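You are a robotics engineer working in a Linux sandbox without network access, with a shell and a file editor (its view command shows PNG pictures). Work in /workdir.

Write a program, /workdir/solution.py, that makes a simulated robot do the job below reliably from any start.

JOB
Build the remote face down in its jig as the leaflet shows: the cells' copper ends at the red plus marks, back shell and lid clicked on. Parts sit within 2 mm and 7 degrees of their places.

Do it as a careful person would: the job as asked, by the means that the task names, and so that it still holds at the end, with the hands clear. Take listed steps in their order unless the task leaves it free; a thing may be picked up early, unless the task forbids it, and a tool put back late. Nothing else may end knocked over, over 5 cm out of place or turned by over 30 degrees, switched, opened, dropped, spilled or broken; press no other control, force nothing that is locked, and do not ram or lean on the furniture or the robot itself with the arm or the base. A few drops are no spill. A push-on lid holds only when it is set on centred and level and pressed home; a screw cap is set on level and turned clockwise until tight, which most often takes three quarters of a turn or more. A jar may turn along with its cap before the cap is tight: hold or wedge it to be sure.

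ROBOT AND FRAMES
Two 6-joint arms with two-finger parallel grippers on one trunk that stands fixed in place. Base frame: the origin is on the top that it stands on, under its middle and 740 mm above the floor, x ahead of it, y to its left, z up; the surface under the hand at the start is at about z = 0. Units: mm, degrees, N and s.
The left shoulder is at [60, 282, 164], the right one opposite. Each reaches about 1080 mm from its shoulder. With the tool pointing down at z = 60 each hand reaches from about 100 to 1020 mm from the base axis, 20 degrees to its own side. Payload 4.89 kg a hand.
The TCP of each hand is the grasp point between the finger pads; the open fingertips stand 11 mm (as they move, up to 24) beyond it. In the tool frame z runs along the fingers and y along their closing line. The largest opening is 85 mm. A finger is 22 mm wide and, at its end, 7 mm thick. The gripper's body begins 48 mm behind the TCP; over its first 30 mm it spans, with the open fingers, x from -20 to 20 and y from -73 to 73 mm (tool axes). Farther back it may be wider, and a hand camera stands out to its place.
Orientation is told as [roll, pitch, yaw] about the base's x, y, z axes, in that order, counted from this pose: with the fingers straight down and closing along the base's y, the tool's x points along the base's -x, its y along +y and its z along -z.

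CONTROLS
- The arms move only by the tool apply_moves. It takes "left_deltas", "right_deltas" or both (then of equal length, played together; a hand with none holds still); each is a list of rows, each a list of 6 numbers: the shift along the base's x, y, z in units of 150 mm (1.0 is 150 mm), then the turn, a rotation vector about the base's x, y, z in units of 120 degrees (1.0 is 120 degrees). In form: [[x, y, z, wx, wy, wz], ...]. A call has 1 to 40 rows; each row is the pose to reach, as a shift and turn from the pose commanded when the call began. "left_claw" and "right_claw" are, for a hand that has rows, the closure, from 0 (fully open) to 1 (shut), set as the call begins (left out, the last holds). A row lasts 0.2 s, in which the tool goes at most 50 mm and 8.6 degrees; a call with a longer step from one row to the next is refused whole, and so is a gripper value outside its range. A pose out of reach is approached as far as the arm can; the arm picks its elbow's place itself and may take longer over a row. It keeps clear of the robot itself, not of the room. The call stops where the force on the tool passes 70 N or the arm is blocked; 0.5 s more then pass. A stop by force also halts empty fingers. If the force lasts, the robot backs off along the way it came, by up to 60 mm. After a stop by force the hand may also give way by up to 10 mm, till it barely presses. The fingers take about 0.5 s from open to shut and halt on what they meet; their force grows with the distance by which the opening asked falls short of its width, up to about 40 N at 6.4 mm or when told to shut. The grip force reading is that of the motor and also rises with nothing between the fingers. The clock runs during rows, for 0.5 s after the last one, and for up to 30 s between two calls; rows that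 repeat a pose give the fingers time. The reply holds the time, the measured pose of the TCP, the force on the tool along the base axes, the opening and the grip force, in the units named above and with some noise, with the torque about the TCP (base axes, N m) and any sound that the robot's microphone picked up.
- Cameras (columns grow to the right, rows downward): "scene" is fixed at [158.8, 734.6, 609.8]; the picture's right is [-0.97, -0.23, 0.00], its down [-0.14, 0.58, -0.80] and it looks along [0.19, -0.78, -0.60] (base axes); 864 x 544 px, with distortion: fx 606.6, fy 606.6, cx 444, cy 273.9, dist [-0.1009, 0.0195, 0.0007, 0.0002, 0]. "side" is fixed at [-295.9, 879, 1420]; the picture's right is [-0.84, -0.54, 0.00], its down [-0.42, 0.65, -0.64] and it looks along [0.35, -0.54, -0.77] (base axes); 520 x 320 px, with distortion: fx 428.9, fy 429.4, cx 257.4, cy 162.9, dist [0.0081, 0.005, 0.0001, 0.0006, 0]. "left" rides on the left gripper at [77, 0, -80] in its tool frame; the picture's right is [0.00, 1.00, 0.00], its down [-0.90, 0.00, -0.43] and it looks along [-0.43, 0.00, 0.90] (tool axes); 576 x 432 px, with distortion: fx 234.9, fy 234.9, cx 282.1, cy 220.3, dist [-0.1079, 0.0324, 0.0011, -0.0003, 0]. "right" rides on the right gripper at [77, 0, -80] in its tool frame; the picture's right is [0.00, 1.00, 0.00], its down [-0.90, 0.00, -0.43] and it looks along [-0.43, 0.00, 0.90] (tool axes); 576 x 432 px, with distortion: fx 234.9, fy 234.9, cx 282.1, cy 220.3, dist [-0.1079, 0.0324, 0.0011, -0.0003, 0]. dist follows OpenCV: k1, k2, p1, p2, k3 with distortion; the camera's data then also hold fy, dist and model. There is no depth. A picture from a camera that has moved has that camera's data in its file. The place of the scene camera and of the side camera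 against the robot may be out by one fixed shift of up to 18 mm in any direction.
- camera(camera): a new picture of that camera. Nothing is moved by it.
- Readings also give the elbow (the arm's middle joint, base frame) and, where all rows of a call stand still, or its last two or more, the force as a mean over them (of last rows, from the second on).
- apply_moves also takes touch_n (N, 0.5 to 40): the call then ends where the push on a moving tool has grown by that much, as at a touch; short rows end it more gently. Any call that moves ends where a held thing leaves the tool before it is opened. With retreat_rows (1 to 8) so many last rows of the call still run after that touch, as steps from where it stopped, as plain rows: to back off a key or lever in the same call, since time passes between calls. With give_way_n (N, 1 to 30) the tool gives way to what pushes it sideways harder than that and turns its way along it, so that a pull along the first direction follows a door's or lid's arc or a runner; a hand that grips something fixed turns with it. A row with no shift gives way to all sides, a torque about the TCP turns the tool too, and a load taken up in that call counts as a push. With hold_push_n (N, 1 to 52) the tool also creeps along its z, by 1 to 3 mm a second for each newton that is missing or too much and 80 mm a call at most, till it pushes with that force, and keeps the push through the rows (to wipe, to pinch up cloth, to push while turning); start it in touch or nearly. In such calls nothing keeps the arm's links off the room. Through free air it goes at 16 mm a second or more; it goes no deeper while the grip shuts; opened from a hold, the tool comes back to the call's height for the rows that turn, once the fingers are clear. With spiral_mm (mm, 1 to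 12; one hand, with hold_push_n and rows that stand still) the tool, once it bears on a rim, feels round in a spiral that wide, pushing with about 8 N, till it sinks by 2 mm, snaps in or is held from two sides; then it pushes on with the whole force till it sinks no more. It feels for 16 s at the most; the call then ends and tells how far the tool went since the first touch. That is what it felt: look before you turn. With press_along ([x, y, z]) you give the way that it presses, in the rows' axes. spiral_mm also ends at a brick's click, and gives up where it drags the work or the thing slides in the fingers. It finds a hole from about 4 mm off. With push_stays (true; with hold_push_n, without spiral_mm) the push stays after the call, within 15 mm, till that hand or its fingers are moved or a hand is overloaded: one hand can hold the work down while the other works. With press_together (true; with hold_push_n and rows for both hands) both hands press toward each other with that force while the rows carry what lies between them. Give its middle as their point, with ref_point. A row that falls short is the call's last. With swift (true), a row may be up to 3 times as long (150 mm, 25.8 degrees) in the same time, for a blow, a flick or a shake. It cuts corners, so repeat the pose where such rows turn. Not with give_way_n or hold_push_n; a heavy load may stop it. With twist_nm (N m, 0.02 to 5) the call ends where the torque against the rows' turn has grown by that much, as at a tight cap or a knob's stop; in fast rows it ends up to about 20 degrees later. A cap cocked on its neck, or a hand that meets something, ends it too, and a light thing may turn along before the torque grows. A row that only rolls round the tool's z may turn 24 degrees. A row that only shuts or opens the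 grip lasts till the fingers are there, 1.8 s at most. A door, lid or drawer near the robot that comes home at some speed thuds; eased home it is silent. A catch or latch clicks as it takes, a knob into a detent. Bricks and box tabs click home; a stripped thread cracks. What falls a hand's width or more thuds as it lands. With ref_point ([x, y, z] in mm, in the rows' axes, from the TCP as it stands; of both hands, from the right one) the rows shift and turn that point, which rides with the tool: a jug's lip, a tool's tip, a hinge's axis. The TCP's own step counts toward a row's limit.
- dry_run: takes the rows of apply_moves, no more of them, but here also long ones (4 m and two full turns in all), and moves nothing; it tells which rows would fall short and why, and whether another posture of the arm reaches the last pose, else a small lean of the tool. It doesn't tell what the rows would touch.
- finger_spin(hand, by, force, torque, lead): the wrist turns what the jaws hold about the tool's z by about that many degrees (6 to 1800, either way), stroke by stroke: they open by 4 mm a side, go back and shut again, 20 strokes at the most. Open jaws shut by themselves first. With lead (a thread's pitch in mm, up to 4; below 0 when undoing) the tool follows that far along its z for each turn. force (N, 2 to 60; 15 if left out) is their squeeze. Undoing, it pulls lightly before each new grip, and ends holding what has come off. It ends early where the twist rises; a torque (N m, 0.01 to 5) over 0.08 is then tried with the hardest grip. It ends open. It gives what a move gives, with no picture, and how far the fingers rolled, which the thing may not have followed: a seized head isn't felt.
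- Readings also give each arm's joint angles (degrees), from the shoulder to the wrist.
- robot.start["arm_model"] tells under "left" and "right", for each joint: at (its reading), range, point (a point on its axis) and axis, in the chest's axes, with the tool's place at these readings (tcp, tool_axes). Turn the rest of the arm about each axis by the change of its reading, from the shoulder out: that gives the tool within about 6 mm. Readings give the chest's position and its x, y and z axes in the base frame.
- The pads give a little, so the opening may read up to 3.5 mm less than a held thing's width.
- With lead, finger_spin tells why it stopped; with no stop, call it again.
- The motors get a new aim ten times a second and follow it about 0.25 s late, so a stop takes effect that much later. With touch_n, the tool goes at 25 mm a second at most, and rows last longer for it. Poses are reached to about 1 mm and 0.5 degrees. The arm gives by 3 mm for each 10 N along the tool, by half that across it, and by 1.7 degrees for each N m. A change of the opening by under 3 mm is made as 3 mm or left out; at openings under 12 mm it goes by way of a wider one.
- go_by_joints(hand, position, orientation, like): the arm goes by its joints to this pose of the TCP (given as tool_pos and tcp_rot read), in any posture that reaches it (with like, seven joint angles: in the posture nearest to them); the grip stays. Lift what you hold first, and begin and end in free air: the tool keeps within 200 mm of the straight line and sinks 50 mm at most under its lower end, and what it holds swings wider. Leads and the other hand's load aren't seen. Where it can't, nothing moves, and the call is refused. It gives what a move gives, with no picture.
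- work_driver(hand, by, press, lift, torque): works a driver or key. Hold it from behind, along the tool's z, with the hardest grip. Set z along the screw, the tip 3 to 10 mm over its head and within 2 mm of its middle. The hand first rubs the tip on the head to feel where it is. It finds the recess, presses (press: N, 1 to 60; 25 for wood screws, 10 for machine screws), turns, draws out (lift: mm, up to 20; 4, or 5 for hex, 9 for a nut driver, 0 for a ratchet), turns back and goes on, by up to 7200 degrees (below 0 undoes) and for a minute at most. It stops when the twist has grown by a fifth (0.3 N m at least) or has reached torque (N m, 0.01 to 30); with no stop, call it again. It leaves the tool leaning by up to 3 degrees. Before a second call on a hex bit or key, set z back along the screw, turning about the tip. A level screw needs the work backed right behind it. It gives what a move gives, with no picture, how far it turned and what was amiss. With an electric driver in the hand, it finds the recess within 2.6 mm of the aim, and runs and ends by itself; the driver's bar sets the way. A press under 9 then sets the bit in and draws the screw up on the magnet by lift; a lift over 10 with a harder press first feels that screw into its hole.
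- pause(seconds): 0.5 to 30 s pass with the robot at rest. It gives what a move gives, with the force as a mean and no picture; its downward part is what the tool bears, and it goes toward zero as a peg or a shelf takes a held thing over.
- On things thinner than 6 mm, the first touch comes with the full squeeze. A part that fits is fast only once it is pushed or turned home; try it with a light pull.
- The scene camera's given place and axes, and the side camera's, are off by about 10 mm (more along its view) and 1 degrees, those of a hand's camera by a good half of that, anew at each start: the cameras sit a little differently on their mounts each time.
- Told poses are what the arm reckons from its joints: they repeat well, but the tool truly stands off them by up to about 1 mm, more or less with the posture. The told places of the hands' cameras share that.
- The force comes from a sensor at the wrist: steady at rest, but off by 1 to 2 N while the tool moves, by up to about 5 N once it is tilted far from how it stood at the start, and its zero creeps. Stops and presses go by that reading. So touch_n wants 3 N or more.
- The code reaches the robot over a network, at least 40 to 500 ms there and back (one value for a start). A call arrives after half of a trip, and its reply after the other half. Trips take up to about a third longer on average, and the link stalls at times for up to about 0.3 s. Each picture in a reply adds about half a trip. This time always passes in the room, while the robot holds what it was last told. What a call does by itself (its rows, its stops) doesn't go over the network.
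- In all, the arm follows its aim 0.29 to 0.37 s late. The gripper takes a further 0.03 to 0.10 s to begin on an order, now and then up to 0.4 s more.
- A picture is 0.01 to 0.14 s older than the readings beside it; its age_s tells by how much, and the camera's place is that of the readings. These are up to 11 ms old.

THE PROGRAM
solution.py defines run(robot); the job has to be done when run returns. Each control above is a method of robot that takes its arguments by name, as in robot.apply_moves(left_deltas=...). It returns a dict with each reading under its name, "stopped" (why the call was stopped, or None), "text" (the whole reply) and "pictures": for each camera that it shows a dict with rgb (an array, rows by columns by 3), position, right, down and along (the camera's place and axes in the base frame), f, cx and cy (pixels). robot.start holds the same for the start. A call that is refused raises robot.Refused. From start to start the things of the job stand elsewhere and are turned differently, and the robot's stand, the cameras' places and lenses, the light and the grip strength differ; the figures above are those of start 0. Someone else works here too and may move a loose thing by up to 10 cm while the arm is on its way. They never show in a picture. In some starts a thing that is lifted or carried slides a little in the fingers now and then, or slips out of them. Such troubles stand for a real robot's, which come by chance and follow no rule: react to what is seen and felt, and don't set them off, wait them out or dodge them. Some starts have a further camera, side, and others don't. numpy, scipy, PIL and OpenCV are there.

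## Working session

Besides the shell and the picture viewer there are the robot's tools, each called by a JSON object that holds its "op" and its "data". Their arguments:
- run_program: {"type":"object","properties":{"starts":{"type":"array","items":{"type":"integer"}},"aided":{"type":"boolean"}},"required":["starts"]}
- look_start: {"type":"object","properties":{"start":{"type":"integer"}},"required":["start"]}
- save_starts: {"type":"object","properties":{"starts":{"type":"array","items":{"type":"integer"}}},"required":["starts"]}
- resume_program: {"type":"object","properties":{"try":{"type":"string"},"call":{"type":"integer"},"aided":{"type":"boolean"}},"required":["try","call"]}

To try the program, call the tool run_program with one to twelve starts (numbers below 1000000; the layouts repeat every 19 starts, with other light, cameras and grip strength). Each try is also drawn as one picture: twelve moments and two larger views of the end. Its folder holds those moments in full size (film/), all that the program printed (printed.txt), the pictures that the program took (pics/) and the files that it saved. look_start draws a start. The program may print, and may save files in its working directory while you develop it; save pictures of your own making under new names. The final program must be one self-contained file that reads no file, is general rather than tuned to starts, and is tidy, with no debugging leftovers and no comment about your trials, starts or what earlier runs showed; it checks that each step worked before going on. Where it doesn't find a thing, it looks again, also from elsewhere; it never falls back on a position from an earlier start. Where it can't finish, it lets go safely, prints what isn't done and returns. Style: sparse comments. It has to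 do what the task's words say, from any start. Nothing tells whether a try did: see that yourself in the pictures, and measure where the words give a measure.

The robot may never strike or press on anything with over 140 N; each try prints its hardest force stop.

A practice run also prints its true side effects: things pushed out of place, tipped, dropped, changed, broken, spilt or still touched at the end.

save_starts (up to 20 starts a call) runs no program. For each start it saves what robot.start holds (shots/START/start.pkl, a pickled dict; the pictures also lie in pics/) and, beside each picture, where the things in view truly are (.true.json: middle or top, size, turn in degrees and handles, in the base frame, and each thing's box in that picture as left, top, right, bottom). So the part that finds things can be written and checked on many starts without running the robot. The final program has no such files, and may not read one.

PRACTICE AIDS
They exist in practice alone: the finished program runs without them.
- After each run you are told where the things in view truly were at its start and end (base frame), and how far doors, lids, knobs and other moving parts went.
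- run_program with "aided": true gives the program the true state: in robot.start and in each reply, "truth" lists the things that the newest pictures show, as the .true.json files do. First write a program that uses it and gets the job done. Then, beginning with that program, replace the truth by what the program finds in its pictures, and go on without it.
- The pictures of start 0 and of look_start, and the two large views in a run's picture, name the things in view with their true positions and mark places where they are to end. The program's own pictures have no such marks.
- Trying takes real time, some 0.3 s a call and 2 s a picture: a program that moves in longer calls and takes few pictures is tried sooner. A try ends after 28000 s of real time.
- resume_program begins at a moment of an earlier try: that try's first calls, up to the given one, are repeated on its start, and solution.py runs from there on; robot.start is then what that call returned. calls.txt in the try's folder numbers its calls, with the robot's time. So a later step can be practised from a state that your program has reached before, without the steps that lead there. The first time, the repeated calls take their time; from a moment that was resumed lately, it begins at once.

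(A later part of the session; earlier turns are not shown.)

```bash
cd /workdir; cat src/p3*.py
```

```text
# ---------------------------------------------------------------- vision

# Colours are logarithms of red / green, blue / green and green. The ranges are counted from the table's colour.
TABLE_HUE = np.array([-0.23, -0.14])
COLOURS = {
    'table': ((-0.13, -0.07, -1.2), (0.07, 0.12, 0.6)),
    'neutral': ((0.13, 0.09, -3.0), (0.3, 0.25, 2.0)),
    'paper': ((0.21, 0.04, 0.15), (0.3, 0.12, 1.0)),
    'dark': ((0.05, -0.05, -9.0), (0.4, 0.35, -0.8)),
    'navy': ((-0.5, 0.38, -1.5), (0.1, 1.2, 0.2)),
    'blue': ((-0.12, 0.26, -0.7), (0.1, 0.5, 1.0)),
    'wood': ((0.42, -0.38, -1.3), (0.58, -0.13, 0.6)),
    'brown': ((0.42, -1.5, -3.0), (1.2, -0.17, 0.6)),
    'green': ((-3.0, -1.5, -1.5), (-0.03, -0.09, 1.0)),
    'orange': ((0.68, -3.0, -1.0), (1.5, -0.38, 1.0)),
    'copper': ((0.64, -1.5, -1.5), (1.1, -0.22, 0.5)),
    'pink': ((0.48, 0.27, -1.2), (1.3, 0.8, 0.6)),
    'red': ((0.42, 0.06, -3.0), (3.0, 0.6, 0.6)),
}
COLOUR_FADE = (0.08, 0.08, 0.35)
GRID = 4


def read(image, pixels):
    return cv2.remap(image, *pixels, cv2.INTER_LINEAR)


class View:
    """A picture of a hand camera with the hand's pose."""

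    def __init__(self, picture, hand):
        self.hand, self.tool, self.opening = hand, hand.tool, hand.opening
        self.picture = picture
        self.lens = [float(v) for v in (picture['f'], picture['fy'], picture['cx'], picture['cy'], *picture['dist'])]
        self.rgb = picture['rgb'].astype(np.float32)
        self.gripper = gripper_boxes(self.opening)
        self.grid = np.mgrid[GRID // 2:self.rgb.shape[0]:GRID, GRID // 2:self.rgb.shape[1]:GRID][::-1].transpose(1, 2, 0)

    @property
    def camera(self):
        return self.tool @ self.hand.mount

    def through_lens(self, x, y, depth):
        depth = np.maximum(depth, 1e-3)
        x, y = np.clip(x / depth, -2, 2), np.clip(y / depth, -2, 2)
        fx, fy, cx, cy, k1, k2, p1, p2, k3 = self.lens
        r = x * x + y * y
        s = 1 + r * (k1 + r * (k2 + r * k3)) + 2 * p1 * y + 2 * p2 * x
        return fx * (x * s + p2 * r) + cx, fy * (y * s + p1 * r) + cy

    def project(self, points, camera=None):
        C = self.camera if camera is None else camera
        return np.stack(self.through_lens(*((points - C[:3, 3]) @ C[:3, :3]).T), -1)

    def pixels(self, poses, points):
        """The columns and rows at which the points are seen, for each of many poses."""
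        to_camera = (inv(self.camera) @ poses)[:, :3].transpose(1, 0, 2).astype(np.float32)
        return self.through_lens(*to_camera @ np.c_[points, np.ones(len(points))].T.astype(np.float32))

    def on_plane(self, pixels, z):
        fx, fy, cx, cy, *distortion = self.lens
        K = np.array([[fx, 0, cx], [0, fy, cy], [0, 0, 1]])
        flat = cv2.undistortPoints(np.array(pixels, float).reshape(-1, 1, 2), K, np.array(distortion))[:, 0]
        rays = np.c_[flat, np.ones(len(flat))] @ self.camera[:3, :3].T
        eye = self.camera[:3, 3]
        return eye + rays * ((eye[2] - z) / np.maximum(-rays[:, 2], 0.05))[:, None]

    def hidden(self, points, T, boxes):
        to_local = inv(T)
        return blocked(apply(to_local, points), apply(to_local, self.camera[:3, 3]), boxes)

    def colours(self):
        red, green, blue = np.log(cv2.GaussianBlur(self.rgb, (0, 0), 0.7) + 3).transpose(2, 0, 1)
        colours = np.dstack([red - green, blue - green, green])
        table = colours[(abs(colours[..., :2] - TABLE_HUE) < 0.1).all(2)]
        return colours - (np.median(table, 0) if len(table) > 5000 else np.r_[TABLE_HUE, np.median(green)]).astype(np.float32)

    def mask(self, chosen):
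        return cv2.resize(chosen.reshape(self.grid.shape[:2]).astype(np.float32), self.rgb.shape[1::-1])

    def past_fingers(self):
        hidden = self.hidden(self.on_plane(self.grid, 10), self.tool, self.gripper[:-2] + [-1, 1] * 3)
        return self.mask(~hidden & (self.grid[..., 1].ravel() < 0.9 * len(self.rgb)))

    def free(self):
        """Where the picture shows the bench, and neither the fingers nor the leaflet or a wall."""
        room, ground = self.hand.room, self.on_plane(self.grid, 10)
        return self.past_fingers * self.mask(room.holds(ground) & ~self.hidden(ground, room.leaflet, room.leaflet_boxes + [-8, 8, -5, 0, 0, 0]))

    @functools.lru_cache(maxsize=48)
    def likeness(self, colour, blur=0.0):
        """From 0 to 1, how well each pixel has the colour.

        A 'spot' is anything small that stands out; 'sheen' is a streak that is bluer than both its sides.
        """
        if blur:
            like = cv2.GaussianBlur(self.likeness(colour), (0, 0), blur)
        elif colour == 'ground':
            like = np.maximum(self.likeness('table'), self.likeness('wood'))
        elif colour == 'sheen':
            disc = cv2.getStructuringElement(cv2.MORPH_ELLIPSE, (15, 15))
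            rise = cv2.morphologyEx(cv2.GaussianBlur(self.colours[..., 1], (0, 0), 1.0), cv2.MORPH_TOPHAT, disc)
            like = np.clip((rise - np.median(rise) - 0.012) / 0.06, 0, 1)
        elif colour == 'spot':
            fine = self.colours * np.float32([2.5, 2.5, 1])
            around = (cv2.medianBlur(np.clip(fine * 32 + 128.5, 0, 255).astype(np.uint8), 17) - np.float32(128)) / 32
            like = np.clip((norm(fine - around) - 0.12) / 0.25, 0, 1)
        else:
            like = 1
            for channel, low, high, fade in zip(cv2.split(self.colours), *COLOURS[colour], COLOUR_FADE):
                like = like * np.clip(1 - np.maximum(low - channel, channel - high) / fade, 0, 1)
        return like.astype(np.float32)

    def sample(self, image, T, points):
        return read(image, self.pixels(T[None], np.array(points, float)))[0]

    def shows(self, model, T):
        return self.sample(self.free, T, model.corners).min() > 0.5

    def match(self, model, poses, blur=0.7, masked=True):
        """How well the colours fit the model at each of the poses, 1 at best."""
        total, probes = 0, model.probes[model.posture(poses[0])]
        for colour, weight, points in probes:
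            pixels = [self.pixels(poses, p) for p in points]
            like = functools.reduce(np.minimum, [read(self.likeness(colour, blur), p) for p in pixels])
            seen = read(self.free if masked else self.past_fingers, pixels[0])
            total = total + weight * (like * seen).sum(1) / np.maximum(seen.sum(1), 0.7 * seen.shape[1])
        return total / sum(max(0, probe[1]) for probe in probes)

    def visible_edges(self, model, T, screens=()):
        """The model's edge samples that are in sight: point, pixel and direction in the picture."""
        point, along, facing, radius = np.split(model.edges, [3, 6, 9], axis=1)
        ray = apply(inv(T), self.camera[:3, 3]) - point
        side = np.cross(along, ray)
        point = point + radius * side / norm(side)[:, None]
        world = apply(T, point)
        pixel = self.project(world)
        tangent = self.project(apply(T, point + 0.1 * along)) - pixel
        seen = (pixel > 10).all(1) & (pixel < np.array(self.rgb.shape[1::-1]) - 10).all(1) & (norm(tangent) > 0.03)
        seen &= (facing * ray).sum(1) >= 0.25 * norm(facing) * norm(ray)
        seen &= ~self.hidden(world, T, model.boxes)
        if model.name != 'fingers':
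            seen &= ~self.hidden(world, self.tool, self.gripper + [-0.7, 0.7, 0, 0, 0, 0.5])
        for other, at in screens:
            seen &= ~self.hidden(world, at, other.boxes + [-0.5, 0.5] * 3)
        return point[seen], pixel[seen], tangent[seen] / norm(tangent[seen])[:, None]

    def gradients(self):
        smooth = cv2.GaussianBlur(self.rgb, (0, 0), 0.9)
        scale = 8 * (cv2.blur(smooth.mean(2), (7, 7)) + 0.3 * self.rgb.mean())[..., None]
        x, y = (cv2.Sobel(smooth, cv2.CV_32F, *order) / scale for order in ((1, 0), (0, 1)))
        return np.dstack([(y * y).sum(2), -2 * (x * y).sum(2), (x * x).sum(2)])

    def edge_match(self, edges, poses):
        """For each pose, the share of the given edge samples that fall on an edge running their way."""
        point, (tx, ty) = edges[0], edges[2].T
        if len(point) < 5:
            return np.zeros(len(poses))
        yy, xy, xx = cv2.split(read(self.gradients, self.pixels(poses, point)))
        slope = np.sqrt(np.maximum((tx * tx - ty * ty) * (yy - xx) + 2 * tx * ty * xy, 0))
        return (slope / (slope + 0.1)).mean(1)

    def find_edges(self, model, T, reach, screens=()):
        """For the model's visible edge samples: point, nearest edge pixel, edge normal and weight."""
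        point, pixel, tangent = self.visible_edges(model, T, screens)
        if not len(point):
            return point, pixel, tangent, np.zeros(0)
        normal = tangent[:, ::-1] * [1, -1]
        offsets = np.arange(-reach - 1, reach + 1.01, 0.25)
        profile = 0
        for k in (-1, 0, 1):
            at = (pixel[:, None] + normal[:, None] * offsets[:, None] + k * tangent[:, None]).astype(np.float32)
            profile = profile + cv2.remap(self.rgb, at[..., 0], at[..., 1], cv2.INTER_CUBIC) / 3
        slope = 4 * norm(ndimage.gaussian_filter1d(profile, 2.0, axis=1, order=1, mode='nearest'))
        slope /= profile.mean((1, 2))[:, None] + 0.3 * self.rgb.mean()
        inner = offsets[1:-1]
        peak = (slope[:, 1:-1] >= slope[:, :-2]) & (slope[:, 1:-1] > slope[:, 2:]) & (abs(inner) <= reach)
        merit = peak * slope[:, 1:-1] * np.exp(-0.5 * (inner / (0.6 * reach)) ** 2)
        best = merit.argmax(1) + 1
        a, b, c = (slope[np.arange(len(best)), best + k] for k in (-1, 0, 1))
        shift = offsets[best] + 0.125 * np.clip((a - c) / np.minimum(a - 2 * b + c, -1e-9), -1, 1)
        return point, pixel + normal * shift[:, None], normal, (merit.max(1) > 0) * np.clip((b - 0.03) / 0.15, 0, 1)

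    def edge_errors(self, found, T, camera=None):
        point, pixel, normal, _ = found
        return ((self.project(apply(T, point), camera) - pixel) * normal).sum(1)


def solve(errors, weights, x, spread, scale, rounds=3):
    """Robust Gauss-Newton steps with a prior around zero; returns the solution and its covariance."""
    prior = 0.5 / np.asarray(spread, float) ** 2
    for _ in range(rounds):
        e = errors(x)
        J = np.array([(errors(x + 1e-3 * d) - e) * 1e3 for d in np.eye(len(x))]).T
        w = weights / (1 + (e / scale) ** 2)
        H = J.T @ (J * w[:, None]) + np.diag(prior)
        x = x - np.linalg.solve(H, J.T @ (w * e) + prior * x)
    return x, inv(H)


def varied(model, T, axes):
    """A function that shifts T along the axes and turns it about the model's middle."""
    frame = axes.copy()
    frame[:3, 3] = apply(T, model.middle)
    local = inv(frame) @ T
    return lambda x: frame @ twist(x) @ local


def fit_edges(model, guess, views, spread, screens=(), axes=pose(), reaches=(3, 2, 1.5, 1.5)):
    """Refines a pose; also returns the share of the visible edges that lie where the model has them."""
    at, x = varied(model, guess, axes), np.zeros(6)
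    for reach in reaches:
        found = [view.find_edges(model, at(x), reach, screens) for view in views]
        weights = np.concatenate([f[3] for f in found])
        if weights.sum() < 5:
            return guess, 0.0

        def errors(x):
            T = at(x)
            return np.concatenate([view.edge_errors(f, T) for view, f in zip(views, found)])
        x, _ = solve(errors, weights, x, spread, max(0.35, reach / 4), 2)
    return at(x), float(np.mean(weights * np.exp(-0.5 * (errors(x) / 0.5) ** 2)))


def climb(model, guess, score, spread, axes=pose(), rounds=5):
    """Random search for a better pose."""
    at, x, random = varied(model, guess, axes), np.zeros(6), np.random.default_rng(0)
    for k in range(rounds):
        tries = x + random.normal(size=(300, 6)) * spread * 0.6 ** k
        tries[0] = x
        x = tries[score(at(tries)).argmax()]
    return at(x)


def refine(model, guess, views, spread, screens=()):
    """Brings a rough pose onto the part by colours and edges; returns a score, 2 at best, and the pose."""
    edges = [view.visible_edges(model, guess, screens) for view in views]
    T = climb(model, guess, lambda poses: sum(view.match(model, poses) + view.edge_match(e, poses)
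                                              for view, e in zip(views, edges)), np.array(spread) * (np.array(spread) > 0.6))
    T, quality = fit_edges(model, T, views, spread, screens)
    return quality + np.mean([view.match(model, T[None])[0] for view in views]), T


def thinned(points, spacing):
    return points[np.sort(np.unique(np.round(points[:, :2] / spacing) @ [1, 1e5], return_index=True)[1])]


def search(model, view, rests, where=None, count=3):
    """Rough poses at which the colours anywhere in the picture suit the model best."""
    turns = twist(np.outer(np.arange(0, 360 / len(model.symmetries), 7.5), np.eye(6)[5]))
    starts, scores = [], []
    for rest in rests:
        colour, _, points = model.probes[model.posture(rest)][0]
        anchor = points[0][norm(points[0] - model.middle).argmin()]
        like = view.likeness(colour, 0.7) * view.free
        pixels = np.argwhere(like > 0.45)
        if not len(pixels):
            continue
        pixels = pixels[np.argsort(-view.likeness(colour, 1.5)[tuple(pixels.T)])]
        seeds, spacing = thinned(view.on_plane(pixels[:, ::-1], apply(rest, anchor)[2]), 2.0), 2.0
        seeds = seeds[where(seeds)] if where else seeds
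        while len(seeds) * len(turns) > 30000:
            spacing *= 1.2
            seeds = thinned(seeds, spacing)
        if len(seeds):
            poses = np.repeat((turns @ rest)[None], len(seeds), 0)
            poses[..., :3, 3] += seeds[:, None] - carry(turns @ rest, anchor[None])[:, 0]
            starts.append(poses.reshape(-1, 4, 4))
            scores.append(view.match(model, starts[-1], 1.5))
    if not starts:
        return []
    starts, scores, found = np.concatenate(starts), np.concatenate(scores), []
    while len(found) < count and scores.max() > 0.2:
        best = scores.argmax()
        found.append(climb(model, starts[best], lambda poses: view.match(model, poses), np.array([4, 4, 0, 0, 0, 4]), rounds=4))
        pixels = view.project(carry(starts, model.middle[None])[:, 0])
        scores[norm(pixels - pixels[best]) < 0.6 * norm(view.project(apply(found[-1], model.corners)) - pixels[best]).max()] = 0
    return found


def recognise(model, views, doubts, guesses=()):
    """The likeliest pose of a part in any of the views, as (score, pose, view).

    Each doubt is (model, pose, penalty): something else is there, or the part was looked for there in vain.
    """
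    fits = []
    for view in views:
        def penalty(points):
            return sum(cost * view.hidden(points, T, other.bounds) for other, T, cost in doubts) + np.zeros(len(points))
        for T in [*guesses, *search(model, view, model.rests, lambda p: penalty(p) == 0),
                  *search(model, view, model.rests + model.perches, lambda p: penalty(p) > 0, 2)]:
            score, T = refine(model, T, [view], [2, 2, 3, 2, 2, 3])
            score -= penalty(apply(T, model.middle)[None])[0] + model.doubt * (1 + 1.5 * model.lies_flat(T))
            fits.append((score, T, view))
    return max(fits, key=first, default=(0, None, None))


def at_rest(model, T, rest, eye):
    """The pose that looks like T from the eye, but lies as the rest does."""
    middle, level = apply(T, model.middle), apply(rest, model.middle)
    axis = int(model.posture(rest) != 1)
    U = pose(yaw=np.angle(complex(*T[:2, axis]) / complex(*rest[:2, axis]), deg=True)) @ rest
    return shifted(U, *(eye + (middle - eye) * (eye[2] - level[2]) / (eye[2] - middle[2]) - apply(U, model.middle)))


def settle_on(model, guess, views, screens=()):
    """The best of the ways in which the part may lie at about this place, as (score, pose)."""
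    eye, flat = views[0].camera[:3, 3], model.lies_flat(guess)
    guesses = [guess] if flat or len(model.symmetries) > 1 else [guess, model.half_turned(guess, 'yaw')]
    fits = [refine(model, at_rest(model, T, rest, eye), views, [2, 2, 0.4, 0.4, 0.4, 3], screens)
            for T in guesses for rest in model.rests + model.perches if model.posture(rest) == model.posture(guess)]
    for T in guesses + [max(fits, key=first)[1]]:
        score, T = refine(model, T, views, [3, 3, 3, 4, 4, 4], screens)
        fits.append((score - (0.06 if len(views) > 1 and not flat else 0.15), T))
    score, T = max(fits, key=first)
    if flat and T[:3, 2] @ guess[:3, 2] < 0:
        T = model.half_turned(T, 'roll')
    return score, T


def track(model, held, view):
    """How a held part sits in the fingers now, given how it sat before."""
    guess, firm = view.tool @ held, [1, 0.5, 0.5, 0.7, 2, 1.5]
    edges = view.visible_edges(model, guess)

    def unlikely(poses):
        return 0.006 * norm(carry(poses, model.corners) - apply(guess, model.corners)).mean(1) ** 1.5
    slid = climb(model, guess, lambda poses: view.edge_match(edges, poses) + 0.3 * view.match(model, poses) - unlikely(poses),
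                 np.array([4, 0, 3, 0, 7, 0]), view.tool)
    T, quality = fit_edges(model, guess, [view], firm, axes=view.tool)
    slid, better = fit_edges(model, slid, [view], [1, 0.5, 1, 0.7, 2, 1.5], axes=view.tool)
    return (inv(view.tool) @ slid, better) if better - unlikely(slid[None])[0] > quality + 0.1 else (inv(view.tool) @ T, quality)


def cramped(model, T, view):
    """Whether something stands close to the foot of a part that lies flat."""
    points = [(0, y, -z) for y in np.linspace(-20, 20, 9) for z in (5, 9, 13, 17)]
    ground, seen = view.sample(view.likeness('table' if T[2, 3] < 7 else 'wood'), T, points), view.sample(view.free, T, points)
    return ((1 - ground) * seen).mean() > 0.1


def bareness(model, T, view, way):
    """How much bare table the view shows on this side of the part; anything else counts against it."""
    points = np.vstack([apply(T, model.corners) * [1, 1, 0] + distance * way for distance in range(10, 61, 10)])
    seen = view.sample(view.free, pose(), points) * ~view.hidden(points, T, model.bounds)
    return (seen * (view.sample(view.likeness('table', 1.5), pose(), points) - 0.7)).mean()


def table_points(view):
    bare = cv2.erode(view.likeness('table', 2), np.ones((3, 3)))
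    points = view.on_plane(view.grid[bare[view.grid[..., 1], view.grid[..., 0]] > 0.6], 0)
    return points[points[:, 0] > 100]


def find_leaflet(views):
    def score(poses):
        return sum(view.match(LEAFLET, poses, 1.5, masked=False) for view in views)
    poses = twist([(x, y, 0, 0, 0, yaw) for x in range(480, 720, 8) for y in range(-300, 301, 40) for yaw in range(-130, -49, 4)])
    T = poses[score(poses).argmax()]
    for _ in range(3):
        T = climb(LEAFLET, T, score, np.array([80, 4, 0, 0, 0, 1.5]), T)
    return T


def find_jig(view):
    fits = [refine(JIG, U, [view], [5, 5, 5, 2, 2, 2]) for T in search(JIG, view, JIG.rests) for U in (T, JIG.half_turned(T, 'yaw'))]
    return max(fits, key=first, default=(0, None))


def fit_mount(hand, views, jig_poses):
    """Finds how the camera truly sits on the hand, from views of the jig and of the fingers."""
    jig = pose(*np.mean([T[:2, 3] for T in jig_poses], 0), 0, yaw_of(jig_poses[0]))
    spread = [20, 20, 0.4, 0.1, 0.1, 5, 10, 10, 10, 2, 2, 2]
    x = np.zeros(12)
    jig_edges = [view.find_edges(JIG, T, 1.5) for view, T in zip(views, jig_poses)]
    finger_edges = []
    for scale, reach in ((30, 0), (3, 0), (0.7, 3), (0.5, 2), (0.35, 1.5), (0.35, 1.5)):
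        if reach:
            jig_edges = [view.find_edges(JIG, jig @ twist(x[:6]), reach) for view in views]
            finger_edges = [view.find_edges(finger_model(view.opening), view.tool, reach) for view in views]

        def errors(x):
            T, mount = jig @ twist(x[:6]), NOMINAL_MOUNT @ twist(x[6:])
            return np.concatenate([v.edge_errors(f, T, v.tool @ mount) for v, f in zip(views, jig_edges)]
                                  + [v.edge_errors(f, v.tool, v.tool @ mount) for v, f in zip(views, finger_edges)])
        weights = np.concatenate([f[3] for f in jig_edges + finger_edges])
        x, _ = solve(errors, weights, x, spread, scale)
        hand.mount = NOMINAL_MOUNT @ twist(x[6:])
    return jig @ twist(x[:6]), float(np.mean(weights * np.exp(-0.5 * (errors(x) / 0.5) ** 2)))
```

```bash
cd /workdir; cat src/p4*.py
```

```text
# ---------------------------------------------------------------- arms

SHOULDER_Z, UPPER_ARM, FOREARM, WRIST_LENGTH, WRIST_OFFSET = 164.0, 425.0, 392.0, 242.0, 134.0
ROW_SHIFT, ROW_TURN = 40.0, 8.0
TRAVEL_Z = 47.0
DETOURS = [(0, 0, 0), (70, 0, 0), (-70, 0, 0), (150, 0, 0), (-150, 0, 0), (0, 100, 0), (0, -100, 0),
           (0, 0, 150), (70, 0, 200), (-100, 0, 200)]


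def tool_at(x, y, z, yaw=0.0, lean=0.0):
    """A tool pose; a positive lean swings the fingers toward the camera's side."""
    return pose(x, y, z, yaw, lean) @ DOWN


def split_turn(T):
    """A tool's turn about the vertical, and the tilt (rotation vector) that remains."""
    upright = T @ DOWN
    yaw = yaw_of(upright)
    return yaw, untwist(pose(yaw=-yaw) @ upright)[3:]


def chain(a, b, radius, n):
    return np.c_[np.linspace(a, b, n), np.full(n, radius)]


def gap_between(balls, others):
    return (norm(balls[:, None, :3] - others[:, :3]) - balls[:, None, 3] - others[:, 3]).min()


def backed(T, distance):
    """A tool pose drawn back along its own axis."""
    return T @ pose(z=-distance)


MAST = np.vstack([chain((0, 0, 20), (0, 0, 100), 60, 3), chain((0, 0, 130), (0, 0, 700), -2, 30),
                  chain((-60, 0, 130), (-60, 0, 1000), 20, 30)])


class Link:
    """Passes calls to the robot and keeps its newest readings."""

    def __init__(self, robot):
        self.robot = robot
        self.readings = dict(robot.start)
        self.clicks = 0

    def base(self, name):
        return np.array(self.readings['arm_model'][name]['point'][0][:2])

    def call(self, control, **arguments):
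        try:
            reply = getattr(self.robot, control)(**arguments)
        except self.robot.Refused as refusal:
            raise Stuck(f'{control} was refused: {refusal}')
        self.readings.update(reply)
        self.clicks += 'snap' in str(reply.get('heard'))
        return reply


class Room:
    """What the arms must keep clear of. Until it has been seen, they stay close to their bases."""

    def __init__(self, bases):
        self.bases = bases
        self.left, self.right, self.front = 500.0, -520.0, 600.0
        self.leaflet, self.leaflet_boxes = pose(525, yaw=-90), LEAFLET.boxes * [3, 3, 1, 1, 1, 1]

    def widen(self, view):
        x, y, _ = table_points(view).T
        if len(x) > 500:
            self.left, self.right = max(self.left, np.sort(y)[-5]), min(self.right, np.sort(y)[5])
            self.front = max(self.front, np.sort(x)[-5])

    def holds(self, points):
        x, y = points[:, 0], points[:, 1]
        off_bases = np.minimum(*(norm(points[:, :2] - base) for base in self.bases)) > 85
        return off_bases & (x > 20) & (x < self.front - 10) & (y > self.right + 10) & (y < self.left - 10)

    def clearance(self, balls):
        p, radius = balls[:, :3], balls[:, 3]
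        leaflet = distance_to(apply(inv(self.leaflet), p), self.leaflet_boxes)
        return (np.minimum.reduce([p[:, 1] - self.right, self.front - p[:, 0], leaflet]) - radius).min()


class Hand:
    def __init__(self, link, room, name):
        self.link, self.room, self.name = link, room, name
        self.side = 1 if name == 'left' else -1
        self.base = link.base(name)
        self.plinth = chain((*self.base, 0), (*self.base, 80), 92, 3)
        self.mount = NOMINAL_MOUNT.copy()
        self.other = None
        self.grip = None
        self.load = None
        self.rest = pose(*self.base, 0, -62 * self.side) @ tool_at(235, -WRIST_OFFSET * self.side, 700)

    def read(self, what):
        return np.array(self.link.readings[f'{self.name}_{what}'], float)

    @property
    def tool(self):
        roll, pitch, yaw = self.read('tcp_rot')
        return pose(*self.read('tool_pos'), yaw, pitch, roll) @ DOWN

    @property
    def opening(self):
        return float(self.read('gripper_width'))

    @property
    def holding(self):
        return abs(self.opening - self.grip.width) < 1.6

    def heading(self, T):
        d = T[:2, 3] - WRIST_LENGTH * T[:2, 2] - self.base
        return np.degrees(np.arctan2(d[1], d[0]) + self.side * np.arcsin(min(1.0, WRIST_OFFSET / norm(d))))

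    def wrist_turn(self, T):
        return wrap(split_turn(T)[0] - self.heading(T))

    def arm_balls(self, T):
        """Balls (x, y, z, radius) that cover the arm with its tool at T, or None out of reach."""
        h = np.radians(self.heading(T))
        ahead, inward = np.array([np.cos(h), np.sin(h), 0]), self.side * np.array([np.sin(h), -np.cos(h), 0])
        shoulder = np.r_[self.base, SHOULDER_Z]
        wrist = T[:3, 3] - WRIST_LENGTH * T[:3, 2]
        link = self.side * np.cross(inward, T[:3, 2])
        knuckle = wrist - 100 * link / norm(link)
        out, up = (knuckle - shoulder) @ ahead, knuckle[2] - SHOULDER_Z
        span = np.hypot(out, up)
        roll = np.degrees(np.arctan2(link @ T[:3, 1], -link @ T[:3, 0]))
        if span > UPPER_ARM + FOREARM - 6 or norm(wrist[:2] - self.base) < 226 or abs(roll) > 170 or norm(link) < 0.25:
            return None
        lift = np.arctan2(out, up) - np.arccos((UPPER_ARM ** 2 + span ** 2 - FOREARM ** 2) / (2 * UPPER_ARM * span))
        elbow = shoulder + UPPER_ARM * (np.sin(lift) * ahead + [0, 0, np.cos(lift)])
        end = knuckle - WRIST_OFFSET * inward
        return np.vstack([chain(shoulder - [0, 0, 140], shoulder + [0, 0, 20], 62, 4),
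                          chain(shoulder, shoulder + 155 * inward, 60, 4),
                          chain(shoulder + 138 * inward, elbow + 138 * inward, 50, 8),
                          chain(elbow + 25 * inward, elbow + 147 * inward, 58, 3), chain(elbow, end, 42, 8),
                          chain(end - 15 * inward, knuckle, 42, 4), chain(knuckle, wrist, 42, 3),
                          chain(wrist - 20 * T[:3, 2], T[:3, 3] - 80 * T[:3, 2], 42, 5)])

    def hand_balls(self, T, opening):
        y, tip = opening / 2, tip_reach(opening)
        balls = [(77, 0, -92, 32), (45, 0, -105, 30)]
        for s in (1, -1):
            balls += [(0, s * (y + 4), tip - 8, 13), (0, s * (y + 8), tip - 28, 16), (0, s * (y + 14), tip - 48, 22),
                      (0, s * (y / 2 + 28), -50, 24)]
        if self.load:
            model, held = self.load
            balls += [(*p, 3) for p in apply(held, model.corners)]
        balls = np.array(balls, float)
        return np.c_[apply(T, balls[:, :3]), balls[:, 3]]

    def clearance(self, T, opening=None, other_at=None):
        """Room to spare with the tool at T; below zero where the pose can't be taken."""
        arm = self.arm_balls(T)
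        if arm is None:
            return -np.inf
        hand = self.hand_balls(T, self.opening if opening is None else opening)
        other = self.other.arm_balls(self.other.tool if other_at is None else other_at)
        body = np.vstack([MAST, self.other.plinth] + ([] if other is None else [other + [0, 0, 0, 9]]))
        balls = np.vstack([arm, hand])
        overhead = np.vstack([arm[8:-5], hand[:2]])
        return min(self.room.clearance(balls), gap_between(balls, body), (overhead[:, 2] - overhead[:, 3]).min() - 25,
                   gap_between(np.vstack([arm[-8:], hand]), np.vstack([self.plinth, arm[:16] + [0, 0, 0, 9]])))

    def between(self, A, B, step=ROW_SHIFT, turn=ROW_TURN, detour=(0, 0, 0)):
        """Poses from A to B; the wrist turns the way that keeps it off its stop."""
        (yaw_a, tilt_a), (yaw_b, tilt_b) = split_turn(A), split_turn(B)
        way, swing = B[:3, 3] - A[:3, 3], wrap(yaw_b - yaw_a)
        if norm(way[:2]) > 30 or abs(swing) > 10:
            swing = self.heading(B) + self.wrist_turn(B) - self.heading(A) - self.wrist_turn(A)
        t = np.linspace(0, 1, 101)[:, None]
        curve = A[:3, 3] + t * way + np.sin(np.pi * t) * detour
        speed = 100 * norm(np.diff(curve, axis=0)).max()
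        n = int(np.ceil(max(speed / step, np.hypot(swing, norm(tilt_b - tilt_a)) / turn, 1)))
        return [pose(*(A[:3, 3] + t * way + np.sin(np.pi * t) * np.array(detour)), yaw_a + t * swing)
                @ twist(np.r_[0, 0, 0, tilt_a + t * (tilt_b - tilt_a)]) @ DOWN for t in np.arange(1, n + 1) / n]

    def raised(self, T):
        """T, lifted till the fingers and their load pass over everything that lies on the table."""
        lowest = apply(T, [[x, y, tip_reach(0)] for x in (-11, 11) for y in (-20, 20)])[:, 2].min()
        if self.load:
            lowest = min(lowest, apply(T @ self.load[1], self.load[0].corners)[:, 2].min())
        return shifted(T, z=max(0.0, TRAVEL_Z - lowest))

    def route(self, goal, start=None, other_at=None, opening=None):
        """Poses that lead up, across and down to the goal, or None where every way is blocked."""
        start = self.tool if start is None else start
        A, B = self.raised(start), self.raised(goal)
        step = ROW_SHIFT * (0.6 if self.load else 1)
        ends = min(self.clearance(T, opening, other_at) for T in (A, B))
        best, most = None, min(0.0, self.clearance(A, opening, other_at) - 1)
        for detour in DETOURS:
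            across = self.between(A, B, step, detour=detour)
            room = min(self.clearance(T, opening, other_at) for T in across)
            if room > most:
                best, most = across, room
            if room >= min(25, ends - 3):
                break
        if best is None:
            return None
        up = self.between(start, A, 15) if A[2, 3] > start[2, 3] + 0.5 else []
        down = self.between(B, goal, 15) if B[2, 3] > goal[2, 3] + 0.01 else []
        return up + best + down

    @staticmethod
    def rows(start, poses):
        rows, turn = [], np.zeros(3)
        for T in poses:
            short = untwist(T @ inv(start))[3:]
            turn = min((short, short * (1 - 360 / max(norm(short), 1e-6))), key=lambda way: norm(way - turn))
            rows.append([*((T[:3, 3] - start[:3, 3]) / 150), *(turn / 120)])
        return rows

    def reaches(self, opening, *routes):
        """Asks the robot whether the arm gets along these routes; wide open fingers may be what hinders it."""
        if not all(routes):
            return False
        poses = [T for route in routes for T in route[::-max(1, len(route) // 8)][::-1]]
        if 'every row is in reach' in self.link.call('dry_run', **{self.name + '_deltas': self.rows(self.tool, poses)})['text']:
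            return True
        if self.opening < opening + 8:
            return False
        self.open_to(opening)
        return self.reaches(FULL_OPENING, *routes)

    def play(self, poses, opening=None, **options):
        """Runs through the poses; returns why it was stopped, or None."""
        if opening is not None:
            options[self.name + '_claw'] = float(np.clip(1 - opening / FULL_OPENING, 0, 1))
        start = self.tool
        while poses:
            n = next((i for i, T in enumerate(poses[:40]) if turn_between(start, T) > 170), 40)
            stopped = self.link.call('apply_moves', **{self.name + '_deltas': self.rows(start, poses[:n])}, **options)['stopped']
            if stopped:
                return stopped
            start, poses = poses[:n][-1], poses[n:]
        return None

    def follow(self, poses, opening=None):
        stopped = self.play(poses + poses[-1:], opening)
        if stopped:
            raise Stuck(stopped)
        if norm(self.tool[:3, 3] - poses[-1][:3, 3]) > 6:
            raise Stuck(f'the {self.name} arm fell short')

    def move(self, goal, step=15.0, opening=None):
        self.follow(self.between(self.tool, goal, step), opening)

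    def travel(self, goal, opening=None):
        start = self.tool
        near = norm(goal[:2, 3] - start[:2, 3]) < 8 and turn_between(goal, start) < 15
        poses = self.between(start, goal, 15) if near else self.route(goal, opening=opening)
        if poses is None:
            raise Stuck(f'the {self.name} arm has no free way')
        self.follow(poses, opening)

    def feel(self, goal, force, step=3.0, opening=None):
        """Moves till the push has grown by the force; tells whether it has."""
        stopped = self.play(self.between(self.tool, goal, step) + [goal], opening, touch_n=force)
        if stopped and 'as much as was asked' not in stopped:
            raise Stuck(stopped)
        return bool(stopped)

    def joggle(self, radii, force, lead=()):
        """Bears down lightly and moves in small circles, so that a caught part drops into its guides."""
        middle = lead[-1] if lead else self.tool
        circles = [shifted(middle, *radius * way) for radius in radii for way in compass(10)]
        stopped = self.play([*lead, *circles, *[middle] * 4], hold_push_n=force, press_along=[0, 0, -1])
        if stopped:
            raise Stuck(stopped)

    def open_to(self, opening):
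        self.play([self.tool] * 2, opening)

    def release(self):
        self.open_to(self.grip.width + 3.5)
        self.load = None
        self.move(shifted(self.tool, z=12), 5)

    def look(self):
        return View(self.link.call('camera', camera=self.name)['pictures'][self.name], self)

    def looking_at(self, target, distance, yaw=0.0, lean=CAMERA_LEAN):
        """The tool pose that has the target on the camera's axis."""
        T = tool_at(0, 0, 0, yaw, lean)
        return shifted(T, *(target - apply(T @ self.mount, [0, 0, distance])))
```

```bash
cd /workdir; sed -n 1,300p src/p5*.py
```

```text
# ---------------------------------------------------------------- the job

def note(*words):
    pass


class Grip:
    """A tool pose in a part's frame, the part's width there, and how far under it the jaws are told to shut."""

    def __init__(self, tips, width, squeeze, cost=0.0, on_table=False):
        self.tool = backed(tips, tip_reach(width))
        self.width, self.squeeze, self.cost, self.on_table = width, squeeze, cost, on_table


def top_grips(tips, width, squeeze=7.0, sidestep=0.0, cost=0.0):
    """Upright grips and, for places that the arm can't reach upright, leaning ones."""
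    grips = []
    for flip, lean in itertools.product((0, 180), (0, 15, -15, 26, -26, 36)):
        rise = abs(np.tan(np.radians(lean))) * (PAD_HALF - sidestep)
        leaning = tips @ pose(yaw=flip) @ tool_at(sidestep * np.sign(lean), 0, rise, 0, lean)
        grips.append(Grip(leaning, width, squeeze, cost + 40 * abs(lean)))
    return grips


def pokes(step, T):
    """Ways to set the shut fingertips on top of a part, however it lies."""
    x, y, _ = apply(T, [step.press_x or step.model.middle[0], 0, step.model.middle[2]])
    top = apply(T, step.model.corners)[:, 2].max()
    return [grip for yaw in (0, 45, 90, 135) for grip in top_grips(inv(T) @ pose(x, y, top, yaw), 0.0, sidestep=8)]


def end_grips(model):
    """Grips on the ends of a thin part that lies flat; they leave its upper half free."""
    return [Grip(pose(-up * model.high[0], 0, 4.5 - PAD_HALF, pitch=90 * up) @ tool_at(0, 0, 0, 90 + 90 * up),
                 2 * model.high[1], 4.0, on_table=True) for up in (1, -1)]


class Step:
    """A part's seat in the jig and its grips.

    Counted from the seat, the part meets its guides at the height `entry` and is within them under `inside`.
    With a lead it comes down that far beside its seat, to pass the window.
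    """

    def __init__(self, model, seat, grips, entry, inside, press_x=0.0, lead=0.0, clicks=False):
        self.model, self.seat, self.grips = model, seat, grips
        self.entry, self.inside, self.press_x, self.lead, self.clicks = entry, inside, press_x, lead, clicks


CELL_GRIPS = top_grips(pose(z=-1.7), 10.5, sidestep=8)
STEPS = [
    Step(DISPLAY, pose(45, 0, 11), top_grips(pose(), 34, 4) + top_grips(pose(yaw=90), 36, 4, cost=400), 3.0, 1.0),
    Step(BUTTON, pose(9, 0, 11),
         top_grips(pose(-4, 0, -0.6), 28, 4) + top_grips(pose(0, 0, -0.6, 90), 13, 4, cost=700), 4.0, 2.0, -4),
    Step(MAT, pose(-31.2, 0, 11), top_grips(pose(z=-1), 38, 4) + top_grips(pose(0, 0, -1, 90), 50, 4, cost=400), 3.0, 1.0),
    Step(WINDOW, pose(74, 0, 11), top_grips(pose(0, 0, 6, 90), 4.6) + end_grips(WINDOW), 5.0, 3.0),
    Step(BOARD, pose(-1, 0, 16.1),
         [grip for yaw in (0, 45, 90, 135) for grip in top_grips(pose(3, 0, 3.2, yaw), 12, cost=3 * yaw)], 3.9, 1.2, 3),
    Step(BACK, pose(0, 0, 16), top_grips(pose(5, 0, 5), 50.4), 6.5, 3.2, 5, lead=1.8, clicks=True),
    Step(PLATE, pose(-68.05, 0, 21), top_grips(pose(0, 0, 4.8, 90), 3) + end_grips(PLATE), 5.7, 3.7),
    Step(CELL, pose(-44, 9.5, 26.25), CELL_GRIPS, 9.5, 7.5),
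    Step(CELL, pose(-44, -9.5, 26.25, 180), CELL_GRIPS, 9.5, 7.5),
    Step(LID, pose(-46.4, 0, 24.3),
         top_grips(pose(z=3), 50.2) + top_grips(pose(0, 0, 5.5, 90), 60, cost=900), 4.0, 2.6, clicks=True),
]
NUDGES = [(0, 0), (0.8, 0), (-0.8, 0), (0, 0.8), (0, -0.8)]
PLUS_MARK = [(8 + x, y, -5.2) for x, y in 1.5 * compass(4)]
ATTEMPTS = 14
RECOGNISED = 1.1
SEATED = 1.3
OPEN_TABLE = np.array([405.0, 0, 0])
DRAG = 45.0

# Where the camera is held over the bench, on the hand's own side: x, y, height and yaw.
OVERVIEWS = [(320, 260, 350, 0), (320, 120, 330, 0), (320, 200, 300, -60)]
SWEEP = [(330, y, 230, -90) for y in (0, 150, 300, 440)] + [(330, 400, 350, -90)]
CLOSE_SWEEP = [(x, y, 190, yaw) for x, yaw in ((230, -45), (370, -125), (530, -90)) for y in range(-40, 600, 125)]


class Job:
    def __init__(self, robot):
        self.link = Link(robot)
        self.room = Room([self.link.base(name) for name in ('left', 'right')])
        self.left, self.right = (Hand(self.link, self.room, name) for name in ('left', 'right'))
        self.left.other, self.right.other = self.right, self.left
        self.hand = None
        self.jig = {}
        self.places = {}
        self.misses = []
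        self.setbacks = []
        self.placed = []

    def use(self, hand):
        if hand is not self.hand:
            hand.other.travel(hand.other.rest, FULL_OPENING)
            self.hand = hand

    def look(self, tag):
        return self.hand.look()

    def work(self):
        """The jig and the parts in it, each with its pose in the jig."""
        return [(JIG, pose())] + [(step.model, step.seat) for step in self.placed]

    def screens(self):
        return [(model, self.jig[self.hand] @ at) for model, at in self.work()]

    # ---- getting to know the bench

    def survey(self):
        for hand in (self.left, self.right):
            hand.move(shifted(hand.tool, z=max(0.0, 340 - hand.tool[2, 3])), 40)
            hand.move(tool_at(380, 250 * hand.side, 340), 40)
        views = []
        for hand in (self.right, self.left):
            self.use(hand)
            self.calibrate()
            views += self.sweep(SWEEP)
        self.room.leaflet, self.room.leaflet_boxes = find_leaflet(views), LEAFLET.boxes
        note('room', self.room.leaflet, self.room.left, self.room.right, self.room.front)
        for step in sorted(STEPS, key=lambda step: (step.model in (WINDOW, PLATE), -np.prod(step.model.high - step.model.low))):
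            self.spot(step, views)

    def sweep(self, lookouts):
        hand, views = self.hand, []
        for x, y, height, yaw in lookouts:
            goal = hand.looking_at(np.array([x, y * hand.side, 0]), height, yaw * hand.side)
            route = hand.route(goal, opening=FULL_OPENING)
            if hand.reaches(FULL_OPENING, route):
                hand.follow(route, FULL_OPENING)
                views.append(self.look('low'))
                if height > 300:
                    self.room.widen(views[-1])
        return views

    def calibrate(self):
        """Finds the jig, and from three views of it how the camera sits on the hand."""
        hand = self.hand
        for lookout in OVERVIEWS:
            score, jig = max(map(find_jig, self.sweep([lookout])), key=first, default=(0, None))
            note('overview', score, jig)
            if score < RECOGNISED:
                continue
            views = []
            for yaw, lean, distance in ((0, CAMERA_LEAN, 175), (70 * hand.side, 0, 165), (-70 * hand.side, 0, 165)):
                hand.travel(hand.looking_at(jig[:3, 3] * [1, 1, 0], distance, yaw, lean))
                views.append(self.look('calib'))
            scores, poses = zip(*map(find_jig, views))
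            note('close', np.array(scores), *poses)
            if min(scores) > RECOGNISED and max(turn_between(T, poses[0]) for T in poses) < 10:
                self.jig[hand], quality = fit_mount(hand, views, poses)
                note('calib', hand.name, self.jig[hand], quality, untwist(inv(NOMINAL_MOUNT) @ hand.mount))
                if quality > 0.4:
                    return
                hand.mount = NOMINAL_MOUNT
        raise Stuck('the jig was not found')

    # ---- finding a part

    def doubts(self, step):
        return ([(model, T, 2.0 if model is step.model else 0.2) for model, T in self.screens()]
                + [(other.model, T, 2.0 if other.model is step.model else 0.8) for other, T in self.places.items() if other is not step]
                + [(step.model, T, 0.25) for T in self.misses])

    def spot(self, step, views):
        """Looks for the part in these views and notes its place."""
        score, T, view = recognise(step.model, views, self.doubts(step))
        note('spot', step.model.name, score, T)
        if score > RECOGNISED - 0.1:
            others = [other for other in views if other is not view and other.shows(step.model, T)]
            self.places[step] = settle_on(step.model, T, [view] + others[:2])[1]
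            note('at', self.places[step], len(others))
        return step in self.places

    def find(self, step, near=None):
        """Looks round the place where the part was, and then all over the bench."""
        if near is not None:
            x, y = near[:2, 3]
            if y * self.hand.side < -150:
                self.use(self.hand.other)
            x, y = np.clip(x, 300, 400), min(y * self.hand.side, 480)
            if self.spot(step, self.sweep([(x, y - 100, 230, -90), (x, y, 230, -90)])):
                return
        for lookouts in (SWEEP, CLOSE_SWEEP):
            for hand in (self.hand, self.hand.other):
                self.use(hand)
                if self.spot(step, self.sweep(lookouts)):
                    return
        raise Stuck('it is nowhere to be seen')

    def locate(self, step, views):
        """Updates the part's place from close views; returns those views that show it there."""
        model, before = step.model, self.places.pop(step)
        score, T, _ = recognise(model, views[-1:], self.doubts(step), [before])
        note('seen', score, T)
        if score < RECOGNISED - 0.3:
            self.misses.append(before)
            self.find(step, before)
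            return []
        score, T = settle_on(model, T, views[-1:], self.screens())
        if len(views) > 1:
            joint, U = max((settle_on(model, guess, views[:-3:-1], self.screens()) for guess in (T, before)), key=first)
            note('joint', joint, score)
            T, views = (U, views) if joint > max(score - 0.25, RECOGNISED) else (T, views[-1:])
        if model.lies_flat(T):
            ways = (T, model.half_turned(T, 'roll'))
            T = min(ways, key=lambda U: turn_between(U, before) - 360 * cramped(model, U, views[0]))
        self.places[step] = T
        note('part', T, len(views))
        return views

    # ---- taking a part

    def meeting_pose(self, hand):
        return tool_at(360, 20 * hand.side, 150, -90 * hand.side, -45)

    def off_seat(self, step, T):
        """How far the part is from its seat, and by how much it is turned from it."""
        seat = self.jig[self.hand] @ step.seat
        return norm(T[:2, 3] - seat[:2, 3]), min(turn_between(T @ same, seat) for same in step.model.symmetries)

    def failures(self, T):
        """The hands and widths of the grips that have failed on the part at this place."""
        return [(hand, grip.width) for hand, grip, place in self.setbacks if norm(place[:2, 3] - T[:2, 3]) < 10]

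    def options(self, step, T):
        """Yields the ways to take the part or, where that keeps failing, to drag it."""
        failures = self.failures(T)
        widths = [width for _, width in failures]
        distance, turn = self.off_seat(step, T)
        reluctance = -500 if distance < 2.5 and turn < 8 and not failures else 2200 - 900 * np.count_nonzero(widths)
        ways = [(grip, T @ same) for grip in step.grips for same in step.model.symmetries] + [(grip, T) for grip in pokes(step, T)]
        for hand, (grip, U) in itertools.product((self.left, self.right), ways):
            take, seat = U @ grip.tool, self.jig[hand] @ step.seat
            if take[2, 2] > -0.6:
                continue
            put = take if not grip.width else self.meeting_pose(hand) if grip.on_table else seat @ grip.tool
            room = min(hand.clearance(shifted(V, z=z), grip.width + 14, hand.other.rest) for V in (take, put) for z in (0, 40))
            if room > 0 and self.obstruction(inv(self.jig[hand]) @ take, grip.width) < self.slack(step.model, U, grip):
                cost = (grip.cost + 200 * (hand is not self.hand) + 20 * max(0, 15 - room) + 2 * turn_between(U, seat)
                        + abs(hand.wrist_turn(take)) + abs(hand.wrist_turn(put)) + (0 if grip.width else reluctance)
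                        + 400 * widths.count(grip.width) + 150 * failures.count((hand, grip.width)))
                yield cost, hand, grip, U, take, put

    def choose(self, step, T):
        """Picks a hand and a grip; returns the grip and the part's pose, renamed if it is alike both ways round."""
        for _, hand, grip, U, take, put in sorted(self.options(step, T), key=first)[:25]:
            self.use(hand)
            opening = grip.width + 16
            if hand.reaches(opening, hand.route(take, opening=opening), hand.route(put, take, opening=grip.width)):
                hand.grip = grip
                note('chose', hand.name, grip.width, grip.cost, grip.on_table)
                return grip, U
        self.misses.append(self.places.pop(step))
        raise Stuck('no hand reaches it')

    def step_aside(self, take, target):
        """Takes the camera to where it sees the target from another side than it does from the grip."""
        hand, yaw, narrow = self.hand, split_turn(take)[0], self.hand.grip.width + 16
        places = [tool_at(*take[:3, 3], yaw + turn) for turn in (70, -70, 40, -40)]
        places += [hand.looking_at(target, 150, yaw + turn, lean) for lean in (0, -20) for turn in (70, -70, 40, -40, 120, -120)]
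        for U, opening in itertools.product(map(hand.raised, places), (FULL_OPENING, narrow)):
            if hand.clearance(U, opening) > 3 and hand.reaches(opening, hand.route(U, opening=opening), hand.route(take, U, opening=narrow)):
                return hand.travel(U, opening)
        return hand.travel(hand.raised(take), narrow)

    def examine(self, step):
        """Looks at the part from two sides and ends with the open fingers over it."""
        model, views = step.model, []
        if step not in self.places:
            self.find(step)
        for _ in range(7):
            grip, T = self.choose(step, self.places[step])
            hand, take = self.hand, T @ grip.tool
            views = [view for view in views if view.hand is hand]
            if views:
                hand.travel(self.over(model, T, grip), grip.width + 16)
            else:
                self.step_aside(take, apply(T, model.middle))
            views = self.locate(step, views + [self.look('hover' if views else 'aside')])
            if len(views) > 1:
                U = min((self.places[step] @ same for same in model.symmetries), key=lambda U: turn_between(U, T))
                if norm(U[:3, 3] - T[:3, 3]) < 5 and turn_between(U, T) < 12:
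                    return grip, U, views
        raise Stuck('it does not stay in one place')

    @staticmethod
    def headroom(model, T, grip):
        """How far the fingertips are under the part's top when they hold it."""
        tips = apply(T @ grip.tool, [[x, y * grip.width / 2, tip_reach(grip.width)] for x in (-11, 11) for y in (-1, 1)])
        return apply(T, model.corners)[:, 2].max() - tips[:, 2].min()

    def over(self, model, T, grip):
        """The tool pose from which the fingers come down on the part."""
        return shifted(T @ grip.tool, z=self.headroom(model, T, grip) + max(9, 36 - apply(T, model.corners)[:, 2].max()))

    def slack(self, model, T, grip):
        """By how much the fingers may stop short of a grip and still hold the part."""
```

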